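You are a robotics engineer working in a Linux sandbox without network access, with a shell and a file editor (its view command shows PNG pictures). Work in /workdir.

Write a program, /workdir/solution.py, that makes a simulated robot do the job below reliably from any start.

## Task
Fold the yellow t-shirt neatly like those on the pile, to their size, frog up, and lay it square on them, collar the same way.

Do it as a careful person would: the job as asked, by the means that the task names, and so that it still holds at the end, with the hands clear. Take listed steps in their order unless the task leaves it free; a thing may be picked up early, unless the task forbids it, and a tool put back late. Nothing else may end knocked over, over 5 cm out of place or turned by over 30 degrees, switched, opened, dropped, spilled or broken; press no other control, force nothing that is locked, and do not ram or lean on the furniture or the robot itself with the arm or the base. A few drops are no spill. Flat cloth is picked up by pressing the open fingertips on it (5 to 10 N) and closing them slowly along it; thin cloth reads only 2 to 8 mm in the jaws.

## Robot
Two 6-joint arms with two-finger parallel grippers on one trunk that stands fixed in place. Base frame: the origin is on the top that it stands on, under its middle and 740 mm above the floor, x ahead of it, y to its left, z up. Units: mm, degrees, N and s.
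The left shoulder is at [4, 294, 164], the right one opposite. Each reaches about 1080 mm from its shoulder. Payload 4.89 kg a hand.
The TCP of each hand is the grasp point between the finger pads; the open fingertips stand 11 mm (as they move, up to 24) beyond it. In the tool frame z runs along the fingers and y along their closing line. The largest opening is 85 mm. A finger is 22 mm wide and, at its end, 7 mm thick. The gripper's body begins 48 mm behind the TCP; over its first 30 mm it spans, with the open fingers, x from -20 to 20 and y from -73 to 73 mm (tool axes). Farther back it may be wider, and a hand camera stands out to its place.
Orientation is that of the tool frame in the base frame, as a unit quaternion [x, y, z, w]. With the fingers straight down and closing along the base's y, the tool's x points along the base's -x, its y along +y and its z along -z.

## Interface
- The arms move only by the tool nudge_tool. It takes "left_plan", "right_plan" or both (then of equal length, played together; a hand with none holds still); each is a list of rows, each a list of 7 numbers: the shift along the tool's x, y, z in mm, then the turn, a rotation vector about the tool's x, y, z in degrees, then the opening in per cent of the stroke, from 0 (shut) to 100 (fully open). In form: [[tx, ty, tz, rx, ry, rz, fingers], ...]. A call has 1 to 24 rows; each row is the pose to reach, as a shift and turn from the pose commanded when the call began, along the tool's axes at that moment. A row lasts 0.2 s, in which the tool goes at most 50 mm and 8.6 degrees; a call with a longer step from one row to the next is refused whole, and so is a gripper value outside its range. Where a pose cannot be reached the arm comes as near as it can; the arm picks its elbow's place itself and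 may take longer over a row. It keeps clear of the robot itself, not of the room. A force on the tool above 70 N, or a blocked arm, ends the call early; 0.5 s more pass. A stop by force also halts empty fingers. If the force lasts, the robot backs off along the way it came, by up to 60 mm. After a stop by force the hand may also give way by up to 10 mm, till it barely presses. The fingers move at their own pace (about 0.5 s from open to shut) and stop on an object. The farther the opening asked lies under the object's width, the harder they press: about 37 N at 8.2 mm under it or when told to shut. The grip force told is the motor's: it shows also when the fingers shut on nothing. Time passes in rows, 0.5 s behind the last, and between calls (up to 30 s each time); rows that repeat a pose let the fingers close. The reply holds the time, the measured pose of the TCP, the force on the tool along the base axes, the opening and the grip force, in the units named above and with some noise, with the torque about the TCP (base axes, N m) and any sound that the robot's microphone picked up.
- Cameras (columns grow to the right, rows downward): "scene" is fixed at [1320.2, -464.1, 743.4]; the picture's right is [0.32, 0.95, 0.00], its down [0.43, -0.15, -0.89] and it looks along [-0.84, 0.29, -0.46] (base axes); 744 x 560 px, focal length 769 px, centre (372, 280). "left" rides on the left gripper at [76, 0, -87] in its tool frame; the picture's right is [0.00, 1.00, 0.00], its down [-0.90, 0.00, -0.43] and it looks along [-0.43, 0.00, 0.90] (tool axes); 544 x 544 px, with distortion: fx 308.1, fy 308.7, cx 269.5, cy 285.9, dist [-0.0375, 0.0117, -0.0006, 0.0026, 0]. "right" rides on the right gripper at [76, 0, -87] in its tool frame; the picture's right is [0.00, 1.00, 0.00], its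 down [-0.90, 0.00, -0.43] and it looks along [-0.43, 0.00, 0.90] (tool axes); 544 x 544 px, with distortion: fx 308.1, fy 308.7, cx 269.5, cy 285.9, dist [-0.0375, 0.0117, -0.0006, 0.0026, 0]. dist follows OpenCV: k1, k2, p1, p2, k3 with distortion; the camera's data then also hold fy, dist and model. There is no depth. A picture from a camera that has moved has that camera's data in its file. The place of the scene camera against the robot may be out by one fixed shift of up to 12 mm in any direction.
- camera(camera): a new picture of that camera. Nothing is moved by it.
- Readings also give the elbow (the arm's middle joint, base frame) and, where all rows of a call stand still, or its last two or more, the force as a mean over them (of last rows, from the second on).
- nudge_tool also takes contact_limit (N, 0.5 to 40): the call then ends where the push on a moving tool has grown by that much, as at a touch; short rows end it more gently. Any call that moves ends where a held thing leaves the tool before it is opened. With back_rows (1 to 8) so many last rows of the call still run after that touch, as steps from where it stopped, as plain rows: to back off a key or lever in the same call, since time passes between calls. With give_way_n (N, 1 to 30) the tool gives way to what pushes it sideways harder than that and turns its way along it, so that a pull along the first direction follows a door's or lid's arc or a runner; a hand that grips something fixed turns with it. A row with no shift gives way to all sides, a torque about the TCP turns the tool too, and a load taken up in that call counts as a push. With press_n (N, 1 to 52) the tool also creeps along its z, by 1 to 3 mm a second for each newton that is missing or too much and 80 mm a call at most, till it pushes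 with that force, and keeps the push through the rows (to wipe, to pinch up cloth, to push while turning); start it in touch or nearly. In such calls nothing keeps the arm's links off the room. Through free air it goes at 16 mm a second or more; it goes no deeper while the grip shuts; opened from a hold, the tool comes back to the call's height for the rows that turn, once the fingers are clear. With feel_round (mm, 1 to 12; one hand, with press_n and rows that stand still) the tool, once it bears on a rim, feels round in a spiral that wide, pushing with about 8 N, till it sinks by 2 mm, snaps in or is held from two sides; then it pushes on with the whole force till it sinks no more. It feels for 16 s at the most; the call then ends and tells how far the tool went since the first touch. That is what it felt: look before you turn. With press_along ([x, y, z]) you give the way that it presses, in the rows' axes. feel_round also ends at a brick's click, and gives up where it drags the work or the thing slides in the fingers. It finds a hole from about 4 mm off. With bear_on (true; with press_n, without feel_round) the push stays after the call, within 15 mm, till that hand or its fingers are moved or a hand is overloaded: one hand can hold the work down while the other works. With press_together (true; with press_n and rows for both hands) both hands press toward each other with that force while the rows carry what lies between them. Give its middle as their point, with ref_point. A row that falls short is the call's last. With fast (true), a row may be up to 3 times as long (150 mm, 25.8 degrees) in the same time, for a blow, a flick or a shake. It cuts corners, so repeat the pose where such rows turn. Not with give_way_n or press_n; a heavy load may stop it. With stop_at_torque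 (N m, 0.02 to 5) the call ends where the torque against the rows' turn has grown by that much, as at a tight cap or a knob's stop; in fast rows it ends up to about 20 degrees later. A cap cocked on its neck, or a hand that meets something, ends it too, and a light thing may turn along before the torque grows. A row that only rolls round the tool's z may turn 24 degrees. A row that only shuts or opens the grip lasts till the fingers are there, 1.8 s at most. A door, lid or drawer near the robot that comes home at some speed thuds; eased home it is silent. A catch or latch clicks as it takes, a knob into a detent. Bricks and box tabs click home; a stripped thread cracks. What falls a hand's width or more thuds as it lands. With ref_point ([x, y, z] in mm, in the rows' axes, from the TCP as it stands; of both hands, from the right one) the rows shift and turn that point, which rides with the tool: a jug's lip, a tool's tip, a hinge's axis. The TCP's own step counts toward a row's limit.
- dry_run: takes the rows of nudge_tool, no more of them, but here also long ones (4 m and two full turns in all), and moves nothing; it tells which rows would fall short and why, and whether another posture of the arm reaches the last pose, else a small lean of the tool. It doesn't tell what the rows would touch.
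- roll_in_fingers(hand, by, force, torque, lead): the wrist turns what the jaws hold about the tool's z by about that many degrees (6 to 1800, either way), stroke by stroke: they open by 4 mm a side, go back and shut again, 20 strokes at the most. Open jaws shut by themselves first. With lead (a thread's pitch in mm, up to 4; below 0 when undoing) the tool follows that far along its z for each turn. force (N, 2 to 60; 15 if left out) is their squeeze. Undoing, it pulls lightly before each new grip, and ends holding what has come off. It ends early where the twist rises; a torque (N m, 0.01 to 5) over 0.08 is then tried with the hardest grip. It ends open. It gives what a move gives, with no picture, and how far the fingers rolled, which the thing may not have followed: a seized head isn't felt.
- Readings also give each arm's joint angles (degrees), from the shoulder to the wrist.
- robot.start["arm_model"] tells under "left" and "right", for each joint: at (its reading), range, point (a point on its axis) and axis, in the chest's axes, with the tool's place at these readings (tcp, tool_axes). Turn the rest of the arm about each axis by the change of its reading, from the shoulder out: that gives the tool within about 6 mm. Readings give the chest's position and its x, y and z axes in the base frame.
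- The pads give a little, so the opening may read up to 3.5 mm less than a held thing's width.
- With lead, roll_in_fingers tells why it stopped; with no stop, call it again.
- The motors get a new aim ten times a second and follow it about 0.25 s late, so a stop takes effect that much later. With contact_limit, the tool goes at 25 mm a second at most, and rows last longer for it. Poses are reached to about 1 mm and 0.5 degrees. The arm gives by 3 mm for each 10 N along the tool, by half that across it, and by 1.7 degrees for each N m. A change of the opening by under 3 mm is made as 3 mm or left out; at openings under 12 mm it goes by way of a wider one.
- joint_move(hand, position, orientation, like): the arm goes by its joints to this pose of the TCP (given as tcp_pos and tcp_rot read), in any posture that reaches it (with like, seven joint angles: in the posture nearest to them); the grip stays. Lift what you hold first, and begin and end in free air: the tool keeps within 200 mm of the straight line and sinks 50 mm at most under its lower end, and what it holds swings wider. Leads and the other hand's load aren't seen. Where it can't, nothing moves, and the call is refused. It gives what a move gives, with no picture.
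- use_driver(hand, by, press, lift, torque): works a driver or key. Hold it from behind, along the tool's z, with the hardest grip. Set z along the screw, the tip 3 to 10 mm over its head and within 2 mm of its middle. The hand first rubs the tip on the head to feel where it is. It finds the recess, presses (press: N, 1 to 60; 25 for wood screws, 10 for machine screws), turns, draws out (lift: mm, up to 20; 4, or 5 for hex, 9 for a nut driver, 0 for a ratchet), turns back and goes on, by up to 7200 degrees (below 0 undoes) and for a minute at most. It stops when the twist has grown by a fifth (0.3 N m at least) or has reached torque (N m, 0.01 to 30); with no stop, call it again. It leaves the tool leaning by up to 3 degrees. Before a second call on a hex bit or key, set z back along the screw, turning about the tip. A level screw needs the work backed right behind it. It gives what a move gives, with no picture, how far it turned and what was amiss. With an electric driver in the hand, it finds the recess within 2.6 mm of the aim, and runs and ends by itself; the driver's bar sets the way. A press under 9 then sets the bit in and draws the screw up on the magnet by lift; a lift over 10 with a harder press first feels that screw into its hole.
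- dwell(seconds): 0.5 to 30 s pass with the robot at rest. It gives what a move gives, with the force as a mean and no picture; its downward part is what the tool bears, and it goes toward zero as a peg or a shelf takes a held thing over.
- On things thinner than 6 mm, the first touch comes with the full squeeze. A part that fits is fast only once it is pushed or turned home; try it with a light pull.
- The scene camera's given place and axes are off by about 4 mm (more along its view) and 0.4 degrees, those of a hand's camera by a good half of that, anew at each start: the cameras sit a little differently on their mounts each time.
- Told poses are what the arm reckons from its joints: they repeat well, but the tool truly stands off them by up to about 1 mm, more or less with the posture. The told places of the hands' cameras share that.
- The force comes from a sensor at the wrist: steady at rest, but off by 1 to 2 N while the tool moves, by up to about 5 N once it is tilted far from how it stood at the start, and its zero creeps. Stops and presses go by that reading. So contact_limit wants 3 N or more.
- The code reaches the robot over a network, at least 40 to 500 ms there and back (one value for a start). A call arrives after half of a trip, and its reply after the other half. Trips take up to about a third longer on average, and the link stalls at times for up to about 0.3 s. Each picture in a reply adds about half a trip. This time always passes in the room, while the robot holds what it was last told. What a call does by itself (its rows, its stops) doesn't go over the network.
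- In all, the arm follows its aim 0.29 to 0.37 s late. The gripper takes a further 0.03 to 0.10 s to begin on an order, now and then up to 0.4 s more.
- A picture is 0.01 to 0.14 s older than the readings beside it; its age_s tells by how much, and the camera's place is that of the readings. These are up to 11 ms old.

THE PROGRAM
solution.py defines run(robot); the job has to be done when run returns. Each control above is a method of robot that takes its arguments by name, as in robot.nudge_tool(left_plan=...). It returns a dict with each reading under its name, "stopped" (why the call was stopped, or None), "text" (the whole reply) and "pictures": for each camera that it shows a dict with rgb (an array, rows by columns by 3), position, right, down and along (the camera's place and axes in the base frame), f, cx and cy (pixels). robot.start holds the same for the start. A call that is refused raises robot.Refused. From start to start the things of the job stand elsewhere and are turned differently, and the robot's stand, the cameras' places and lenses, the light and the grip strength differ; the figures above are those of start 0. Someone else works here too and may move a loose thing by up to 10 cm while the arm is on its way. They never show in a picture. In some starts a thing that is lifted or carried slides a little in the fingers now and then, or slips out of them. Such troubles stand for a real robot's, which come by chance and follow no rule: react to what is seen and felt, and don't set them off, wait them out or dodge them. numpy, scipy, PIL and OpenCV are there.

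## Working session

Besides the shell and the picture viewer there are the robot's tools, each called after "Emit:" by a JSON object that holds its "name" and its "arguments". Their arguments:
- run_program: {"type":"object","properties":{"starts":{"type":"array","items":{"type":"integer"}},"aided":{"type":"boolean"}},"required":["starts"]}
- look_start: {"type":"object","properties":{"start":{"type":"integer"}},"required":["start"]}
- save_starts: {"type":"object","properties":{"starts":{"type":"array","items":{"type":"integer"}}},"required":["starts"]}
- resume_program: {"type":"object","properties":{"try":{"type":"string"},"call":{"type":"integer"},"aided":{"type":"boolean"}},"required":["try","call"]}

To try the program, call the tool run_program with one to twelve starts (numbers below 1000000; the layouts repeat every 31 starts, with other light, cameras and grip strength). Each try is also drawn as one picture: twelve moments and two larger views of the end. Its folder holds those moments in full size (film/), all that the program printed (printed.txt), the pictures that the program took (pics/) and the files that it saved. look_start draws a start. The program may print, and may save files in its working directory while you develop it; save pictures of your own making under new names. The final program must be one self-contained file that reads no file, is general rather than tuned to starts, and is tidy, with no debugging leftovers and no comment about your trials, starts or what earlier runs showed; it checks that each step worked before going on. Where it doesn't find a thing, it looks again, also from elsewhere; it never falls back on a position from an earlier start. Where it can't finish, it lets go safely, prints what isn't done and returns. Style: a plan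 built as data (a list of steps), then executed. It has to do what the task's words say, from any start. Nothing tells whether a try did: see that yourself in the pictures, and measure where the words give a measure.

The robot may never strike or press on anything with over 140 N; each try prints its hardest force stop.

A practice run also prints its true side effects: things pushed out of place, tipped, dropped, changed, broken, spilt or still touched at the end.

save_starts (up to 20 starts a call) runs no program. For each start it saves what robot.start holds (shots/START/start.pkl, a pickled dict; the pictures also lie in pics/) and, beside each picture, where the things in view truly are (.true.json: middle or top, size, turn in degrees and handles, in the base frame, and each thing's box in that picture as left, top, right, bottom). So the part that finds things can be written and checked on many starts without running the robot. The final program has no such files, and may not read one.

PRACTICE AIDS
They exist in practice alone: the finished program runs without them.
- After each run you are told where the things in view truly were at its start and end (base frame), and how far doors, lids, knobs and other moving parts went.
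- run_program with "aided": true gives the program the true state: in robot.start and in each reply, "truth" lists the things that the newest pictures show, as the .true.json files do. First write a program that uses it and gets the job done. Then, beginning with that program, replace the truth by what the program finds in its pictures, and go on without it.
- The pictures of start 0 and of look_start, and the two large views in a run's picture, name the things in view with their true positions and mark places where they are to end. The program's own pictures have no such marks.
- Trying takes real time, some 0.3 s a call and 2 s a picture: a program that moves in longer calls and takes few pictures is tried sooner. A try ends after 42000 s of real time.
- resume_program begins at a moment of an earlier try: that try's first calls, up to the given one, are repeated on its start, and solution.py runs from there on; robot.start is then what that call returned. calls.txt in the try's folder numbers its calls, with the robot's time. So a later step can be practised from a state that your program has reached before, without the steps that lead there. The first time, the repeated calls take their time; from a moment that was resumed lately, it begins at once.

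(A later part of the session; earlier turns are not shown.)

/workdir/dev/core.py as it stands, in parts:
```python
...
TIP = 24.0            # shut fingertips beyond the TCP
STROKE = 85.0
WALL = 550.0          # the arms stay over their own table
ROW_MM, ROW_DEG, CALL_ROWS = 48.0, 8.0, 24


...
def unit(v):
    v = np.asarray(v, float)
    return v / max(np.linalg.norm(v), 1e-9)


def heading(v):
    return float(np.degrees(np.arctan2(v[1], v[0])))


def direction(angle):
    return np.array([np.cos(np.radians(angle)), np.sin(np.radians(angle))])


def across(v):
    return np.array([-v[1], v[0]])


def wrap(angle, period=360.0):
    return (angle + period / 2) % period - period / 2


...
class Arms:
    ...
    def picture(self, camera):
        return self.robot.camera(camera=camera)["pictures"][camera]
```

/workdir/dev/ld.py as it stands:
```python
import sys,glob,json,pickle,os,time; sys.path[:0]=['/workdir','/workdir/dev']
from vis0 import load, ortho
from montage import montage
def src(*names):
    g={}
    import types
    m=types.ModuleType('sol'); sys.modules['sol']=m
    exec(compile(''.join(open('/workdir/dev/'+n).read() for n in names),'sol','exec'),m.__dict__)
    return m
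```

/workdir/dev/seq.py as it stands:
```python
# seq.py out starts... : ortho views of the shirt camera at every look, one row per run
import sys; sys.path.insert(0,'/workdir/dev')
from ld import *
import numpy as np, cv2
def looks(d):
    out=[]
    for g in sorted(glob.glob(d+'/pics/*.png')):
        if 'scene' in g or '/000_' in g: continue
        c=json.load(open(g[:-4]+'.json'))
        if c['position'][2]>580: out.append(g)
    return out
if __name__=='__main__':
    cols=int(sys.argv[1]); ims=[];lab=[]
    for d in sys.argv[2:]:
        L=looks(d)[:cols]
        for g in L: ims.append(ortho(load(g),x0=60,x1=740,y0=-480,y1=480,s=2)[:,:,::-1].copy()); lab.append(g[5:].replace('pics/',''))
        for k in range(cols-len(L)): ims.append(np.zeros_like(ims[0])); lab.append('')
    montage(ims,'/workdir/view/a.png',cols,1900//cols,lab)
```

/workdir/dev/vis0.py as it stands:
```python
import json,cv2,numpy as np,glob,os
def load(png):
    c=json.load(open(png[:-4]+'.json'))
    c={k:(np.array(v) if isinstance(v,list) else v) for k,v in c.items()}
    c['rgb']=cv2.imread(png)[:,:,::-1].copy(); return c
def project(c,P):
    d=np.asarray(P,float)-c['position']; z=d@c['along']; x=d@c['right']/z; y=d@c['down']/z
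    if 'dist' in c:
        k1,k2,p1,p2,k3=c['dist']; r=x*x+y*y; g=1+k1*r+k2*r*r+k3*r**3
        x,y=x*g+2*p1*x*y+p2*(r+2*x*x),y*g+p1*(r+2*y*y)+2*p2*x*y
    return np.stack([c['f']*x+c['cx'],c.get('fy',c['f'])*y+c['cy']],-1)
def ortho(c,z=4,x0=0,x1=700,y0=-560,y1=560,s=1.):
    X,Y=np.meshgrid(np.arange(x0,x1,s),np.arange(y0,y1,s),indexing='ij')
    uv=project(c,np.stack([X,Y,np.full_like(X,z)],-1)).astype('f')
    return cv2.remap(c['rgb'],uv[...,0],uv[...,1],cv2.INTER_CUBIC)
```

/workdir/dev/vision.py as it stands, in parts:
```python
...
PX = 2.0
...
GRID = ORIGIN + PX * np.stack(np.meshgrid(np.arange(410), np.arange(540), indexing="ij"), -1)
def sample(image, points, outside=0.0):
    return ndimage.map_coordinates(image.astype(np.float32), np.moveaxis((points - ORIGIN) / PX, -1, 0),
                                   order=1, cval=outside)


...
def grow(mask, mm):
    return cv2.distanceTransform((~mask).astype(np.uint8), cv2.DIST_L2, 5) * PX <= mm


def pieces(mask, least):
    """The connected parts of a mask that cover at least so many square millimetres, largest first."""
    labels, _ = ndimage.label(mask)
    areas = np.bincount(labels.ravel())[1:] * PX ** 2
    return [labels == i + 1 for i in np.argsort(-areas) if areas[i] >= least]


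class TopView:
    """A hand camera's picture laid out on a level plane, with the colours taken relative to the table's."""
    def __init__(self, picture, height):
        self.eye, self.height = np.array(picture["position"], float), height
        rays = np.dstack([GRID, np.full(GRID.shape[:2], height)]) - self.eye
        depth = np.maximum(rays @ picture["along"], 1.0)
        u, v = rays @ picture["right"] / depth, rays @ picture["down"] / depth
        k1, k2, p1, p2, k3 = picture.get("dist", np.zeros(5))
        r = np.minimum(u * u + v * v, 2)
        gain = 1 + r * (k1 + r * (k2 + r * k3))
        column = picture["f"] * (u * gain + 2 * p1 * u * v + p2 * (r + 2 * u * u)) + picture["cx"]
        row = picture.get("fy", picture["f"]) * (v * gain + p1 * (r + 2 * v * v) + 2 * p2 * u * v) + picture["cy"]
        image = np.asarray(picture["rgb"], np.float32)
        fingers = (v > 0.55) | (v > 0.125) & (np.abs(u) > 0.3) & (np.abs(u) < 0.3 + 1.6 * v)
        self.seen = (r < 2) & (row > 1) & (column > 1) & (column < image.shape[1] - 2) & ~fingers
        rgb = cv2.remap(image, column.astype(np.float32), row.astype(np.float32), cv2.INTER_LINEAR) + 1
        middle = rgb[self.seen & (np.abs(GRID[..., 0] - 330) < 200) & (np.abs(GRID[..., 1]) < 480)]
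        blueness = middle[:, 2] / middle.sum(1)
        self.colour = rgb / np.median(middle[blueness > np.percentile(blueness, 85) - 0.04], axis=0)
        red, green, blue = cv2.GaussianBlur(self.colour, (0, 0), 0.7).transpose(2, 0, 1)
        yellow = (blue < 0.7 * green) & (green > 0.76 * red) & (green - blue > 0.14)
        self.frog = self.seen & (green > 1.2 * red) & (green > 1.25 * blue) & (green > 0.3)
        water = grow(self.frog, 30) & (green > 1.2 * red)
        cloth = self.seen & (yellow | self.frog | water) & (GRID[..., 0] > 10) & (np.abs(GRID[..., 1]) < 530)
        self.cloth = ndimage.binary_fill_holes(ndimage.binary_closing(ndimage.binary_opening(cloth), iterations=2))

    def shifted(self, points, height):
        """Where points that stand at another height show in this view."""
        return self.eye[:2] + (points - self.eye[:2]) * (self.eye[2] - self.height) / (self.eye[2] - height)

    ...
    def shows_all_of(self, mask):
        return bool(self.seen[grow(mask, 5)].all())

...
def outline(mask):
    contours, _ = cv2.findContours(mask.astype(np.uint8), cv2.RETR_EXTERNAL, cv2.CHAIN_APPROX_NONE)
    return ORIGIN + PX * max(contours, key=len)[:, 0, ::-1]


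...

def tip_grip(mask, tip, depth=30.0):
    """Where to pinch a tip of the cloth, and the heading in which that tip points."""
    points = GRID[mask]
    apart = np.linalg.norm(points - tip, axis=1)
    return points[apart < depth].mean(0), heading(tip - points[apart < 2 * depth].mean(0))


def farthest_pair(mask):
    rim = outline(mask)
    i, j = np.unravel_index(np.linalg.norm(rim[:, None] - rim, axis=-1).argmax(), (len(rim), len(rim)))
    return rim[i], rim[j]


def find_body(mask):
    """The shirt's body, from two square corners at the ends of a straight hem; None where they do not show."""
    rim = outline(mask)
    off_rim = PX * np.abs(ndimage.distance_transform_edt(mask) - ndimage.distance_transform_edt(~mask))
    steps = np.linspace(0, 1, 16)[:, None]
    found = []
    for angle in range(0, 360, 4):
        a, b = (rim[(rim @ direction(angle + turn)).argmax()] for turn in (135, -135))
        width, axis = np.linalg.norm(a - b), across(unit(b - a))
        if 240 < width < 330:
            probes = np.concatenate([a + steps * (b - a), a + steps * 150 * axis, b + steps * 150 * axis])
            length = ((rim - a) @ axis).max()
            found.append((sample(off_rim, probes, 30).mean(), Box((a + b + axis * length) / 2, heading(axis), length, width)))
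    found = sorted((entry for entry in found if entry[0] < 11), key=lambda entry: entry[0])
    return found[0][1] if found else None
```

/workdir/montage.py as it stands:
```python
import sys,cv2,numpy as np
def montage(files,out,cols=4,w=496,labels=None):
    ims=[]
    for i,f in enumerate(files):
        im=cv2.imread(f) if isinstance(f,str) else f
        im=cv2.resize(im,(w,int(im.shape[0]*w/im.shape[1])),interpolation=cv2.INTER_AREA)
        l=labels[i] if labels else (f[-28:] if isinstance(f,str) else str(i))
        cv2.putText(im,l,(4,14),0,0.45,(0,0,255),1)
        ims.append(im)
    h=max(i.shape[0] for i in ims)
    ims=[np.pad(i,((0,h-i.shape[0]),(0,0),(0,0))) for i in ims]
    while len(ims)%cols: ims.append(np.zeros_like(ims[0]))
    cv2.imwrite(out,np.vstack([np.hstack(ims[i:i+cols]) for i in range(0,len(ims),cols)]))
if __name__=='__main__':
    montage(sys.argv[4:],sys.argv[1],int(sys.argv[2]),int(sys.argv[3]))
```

View /workdir/view/a.png

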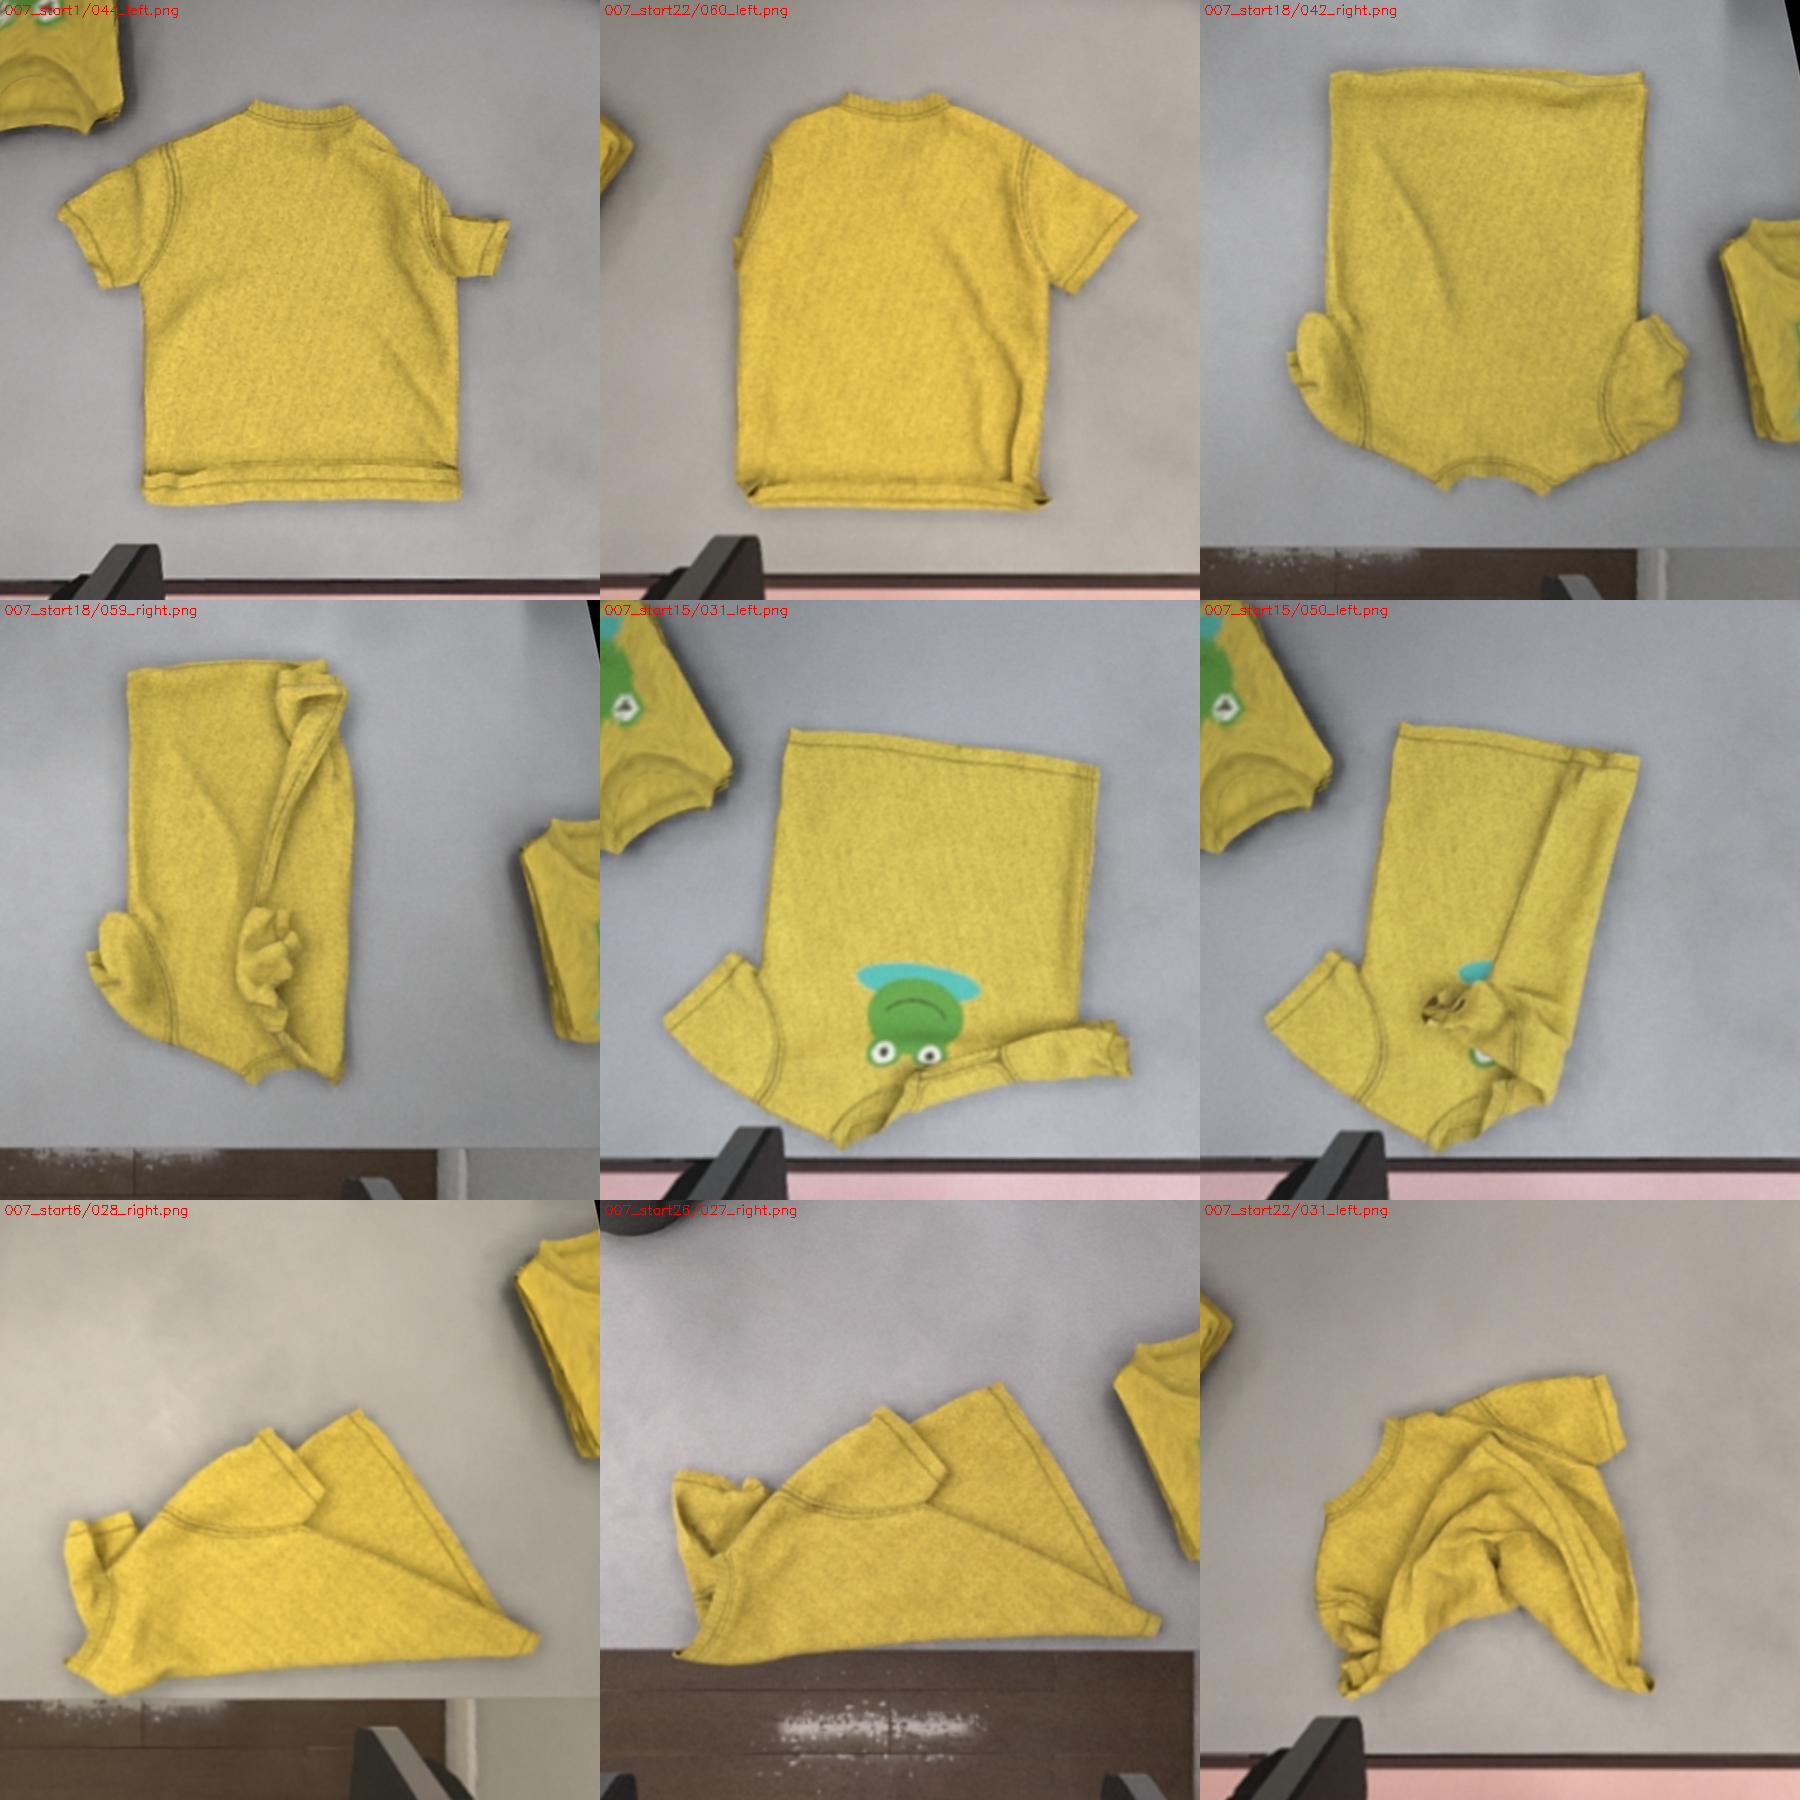

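```bash
cd /workdir; R=runs/007_start; ls ${R}{1,18,22,15}/pics/*scene.png; ls ${R}18/film; python3 montage.py view/a.png 3 640 $(ls ${R}1/pics/*scene.png | sed -n 2,4p) $(ls ${R}18/pics/*scene.png | sed -n 2,4p) $(ls ${R}22/pics/*scene.png | sed -n 3,5p)
```

```text
runs/007_start1/pics/000_scene.png
runs/007_start1/pics/028_scene.png
runs/007_start1/pics/039_scene.png
runs/007_start1/pics/050_scene.png
runs/007_start1/pics/061_scene.png
runs/007_start1/pics/063_scene.png
runs/007_start15/pics/000_scene.png
runs/007_start15/pics/026_scene.png
runs/007_start15/pics/035_scene.png
runs/007_start15/pics/046_scene.png
runs/007_start18/pics/000_scene.png
runs/007_start18/pics/025_scene.png
runs/007_start18/pics/037_scene.png
runs/007_start18/pics/044_scene.png
runs/007_start18/pics/054_scene.png
runs/007_start22/pics/000_scene.png
runs/007_start22/pics/026_scene.png
runs/007_start22/pics/043_scene.png
runs/007_start22/pics/055_scene.png
runs/007_start22/pics/061_scene.png
runs/007_start22/pics/071_scene.png
00_0s.png
01_12s.png
02_28s.png
03_35s.png
04_50s.png
05_59s.png
06_74s.png
07_81s.png
08_87s.png
09_98s.png
10_104s.png
11_111s.png
```

View /workdir/view/a.png

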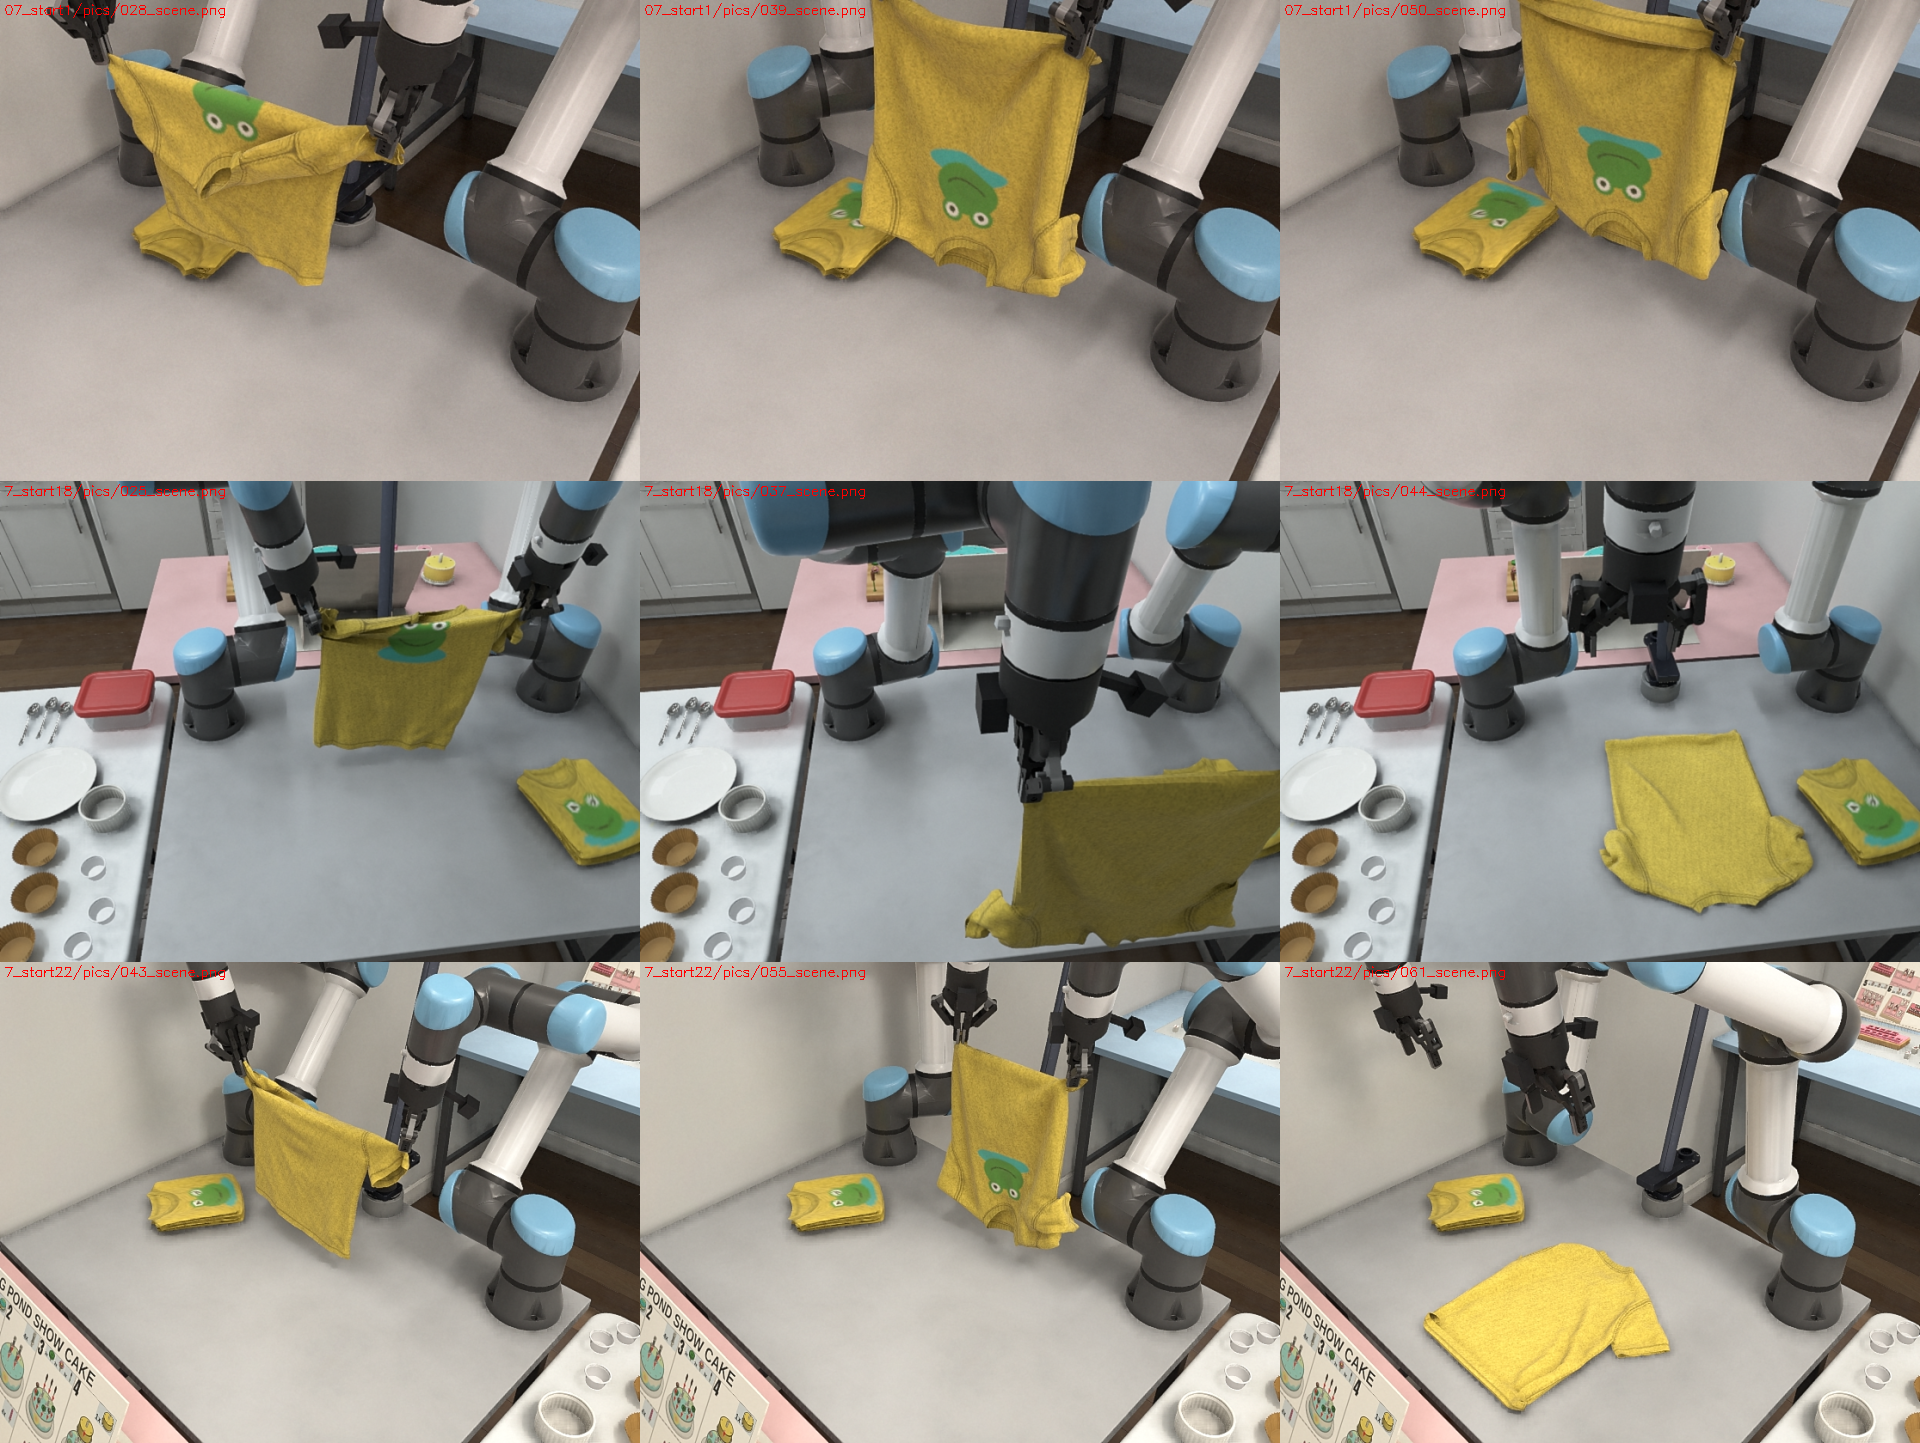

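```bash
cd /workdir; python3 - <<'E'
s=open('dev/vision.py').read()
a=s.index("        self.eye, self.height = np.array"); b=s.index("        middle = rgb[self.seen")
s=s[:a]+'''        self.picture, self.eye, self.height = picture, np.array(picture["position"], float), height
        rgb, self.seen = self.pixels(GRID)
'''+s[b:]
s=s.replace('''    def shifted(self''','''    def pixels(self, points):
        """The colours at a grid of places on the plane, and which of them the picture shows."""
        camera = self.picture
        rays = np.dstack([points, np.full(points.shape[:2], self.height)]) - self.eye
        depth = np.maximum(rays @ camera["along"], 1.0)
        u, v = rays @ camera["right"] / depth, rays @ camera["down"] / depth
        k1, k2, p1, p2, k3 = camera.get("dist", np.zeros(5))
        r = np.minimum(u * u + v * v, 2)
        gain = 1 + r * (k1 + r * (k2 + r * k3))
        column = camera["f"] * (u * gain + 2 * p1 * u * v + p2 * (r + 2 * u * u)) + camera["cx"]
        row = camera.get("fy", camera["f"]) * (v * gain + p1 * (r + 2 * v * v) + 2 * p2 * u * v) + camera["cy"]
        image = np.asarray(camera["rgb"], np.float32)
        fingers = (v > 0.55) | (v > 0.125) & (np.abs(u) > 0.3) & (np.abs(u) < 0.3 + 1.6 * v)
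        seen = (r < 2) & (row > 1) & (column > 1) & (column < image.shape[1] - 2) & ~fingers
        return cv2.remap(image, column.astype(np.float32), row.astype(np.float32), cv2.INTER_LINEAR) + 1, seen

    def shifted(self''')
s=s.replace("cv2.DIST_L2, 5) * PX <= mm","cv2.DIST_L2, 5) <= mm / PX")
a=s.index("def tip_grip"); b=s.index("def farthest_pair")
s=s[:a]+'''def depth_map(mask):
    """How far each place lies inside a mask (mm; below zero outside)."""
    return PX * (ndimage.distance_transform_edt(mask) - ndimage.distance_transform_edt(~mask))


def tip_grip(mask, tip):
    """The spot nearest to a tip of the cloth where both fingers find cloth, and the heading of their closing line."""
    points, inside = GRID[mask], depth_map(mask)
    pointing = heading(tip - points[np.linalg.norm(points - tip, axis=1) < 60].mean(0))
    depth, shift, turn = (part.ravel() for part in np.meshgrid(np.arange(16, 60, 2), np.arange(-12, 13, 2), [90, 65, 115, 0]))
    spots = tip - np.outer(depth, direction(pointing)) + np.outer(shift, direction(pointing + 90))
    half = (OPENING + FINGER) / 2 * direction(pointing + turn).T
    footing = np.minimum(sample(inside, spots + half), sample(inside, spots - half))
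    best = (np.hypot(depth, shift) + np.abs(turn - 90) / 8 + 10 * np.maximum(4.5 - footing, 0)).argmin()
    return spots[best], pointing + turn[best]


def stitching(view, edge):
    """How clearly a dark line runs along a piece of the outline, a hem's width inside it."""
    dips = []
    for part in np.array_split(edge[8:-8], 7):
        along = np.linalg.svd(part - part.mean(0))[2][0]
        along *= np.sign(along @ (part[-1] - part[0]))
        strip = part.mean(0) + np.arange(-18, 19)[:, None, None] * along + np.arange(0, 24)[:, None] * across(along)
        shade = np.log(view.pixels(strip)[0][..., :2].mean(axis=(0, 2)))
        dips.append((np.minimum(shade[:-8], shade[8:]) - shade[4:-4])[4:].max())
    return float(np.median(dips))


def find_hem(view, mask):
    """The two ends of a straight, stitched edge of a hem's length; the cloth lies to the left of their line."""
    rim = outline(mask)
    count = len(rim)
    back, ahead = (np.roll(rim, k, 0) - rim for k in (10, -10))
    bend = wrap(np.degrees(np.arctan2(ahead[:, 1], ahead[:, 0]) - np.arctan2(-back[:, 1], -back[:, 0])))
    corners = np.flatnonzero((bend > 40) & (bend + np.arange(count) * 1e-6 == ndimage.maximum_filter1d(
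        bend + np.arange(count) * 1e-6, 21, mode="wrap")))
    found = []
    for i, j in itertools.permutations(corners, 2):
        edge, chord = np.roll(rim, -i, 0)[:(j - i) % count + 1], rim[j] - rim[i]
        if 255 < np.linalg.norm(chord) < 330 and np.abs((edge - rim[i]) @ across(unit(chord))).max() < 22:
            found.append((stitching(view, edge), rim[i], rim[j]))
    return sorted(found, key=lambda entry: -entry[0])


'''+s[b:]
s=s.replace("off_rim = PX * np.abs(ndimage.distance_transform_edt(mask) - ndimage.distance_transform_edt(~mask))","off_rim = np.abs(depth_map(mask))")
open('dev/vision.py','w').write(s)
s=open('dev/core.py').read()
s=s.replace("STROKE = 85.0\n","STROKE = 85.0\nFINGER = 7.0          # a fingertip's thickness\nOPENING = 32.0        # a pinch starts from this opening\n")
open('dev/core.py','w').write(s)
E
cat > /tmp/h.py <<'E'
import sys; sys.path.insert(0,'/workdir/dev')
from ld import *
from seq import looks
import numpy as np, cv2
np.set_printoptions(precision=0,suppress=True)
S=src('core.py','vision.py')
ims=[];lab=[]
for d in sys.argv[1:]:
  for g in looks(d)[1:]:
    v=S.TopView(load(g),4.); P=S.pieces(v.cloth,30000)
    P=[p for p in P if v.shows_all_of(p)]
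    if not P: continue
    m=P[0]; F=S.find_hem(v,m)
    if not F: continue
    im=np.clip(v.colour[:,:,::-1]*150,0,255).astype('u1').copy()
    px=lambda p: tuple(int(q) for q in ((p-S.ORIGIN)/S.PX)[::-1])
    for sc,a,b in F:
        cv2.line(im,px(a),px(b),(0,0,255),1); cv2.putText(im,'%.0f'%(sc*1000),px((a+b)/2),0,0.6,(255,0,0),2)
    for t in F[0][1:]:
        sp,cl=S.tip_grip(m,t); h=19.5*S.direction(cl); cv2.line(im,px(sp-h),px(sp+h),(0,0,0),2)
    ims.append(im[40:,60:480]); lab.append(g[5:].replace('pics/',''))
montage(ims,'view/a.png',5,380,lab)
E
python3 /tmp/h.py runs/007_start{1,3,6,10,15,18,21,22,26,0,5}
```

```text
(no output)
```

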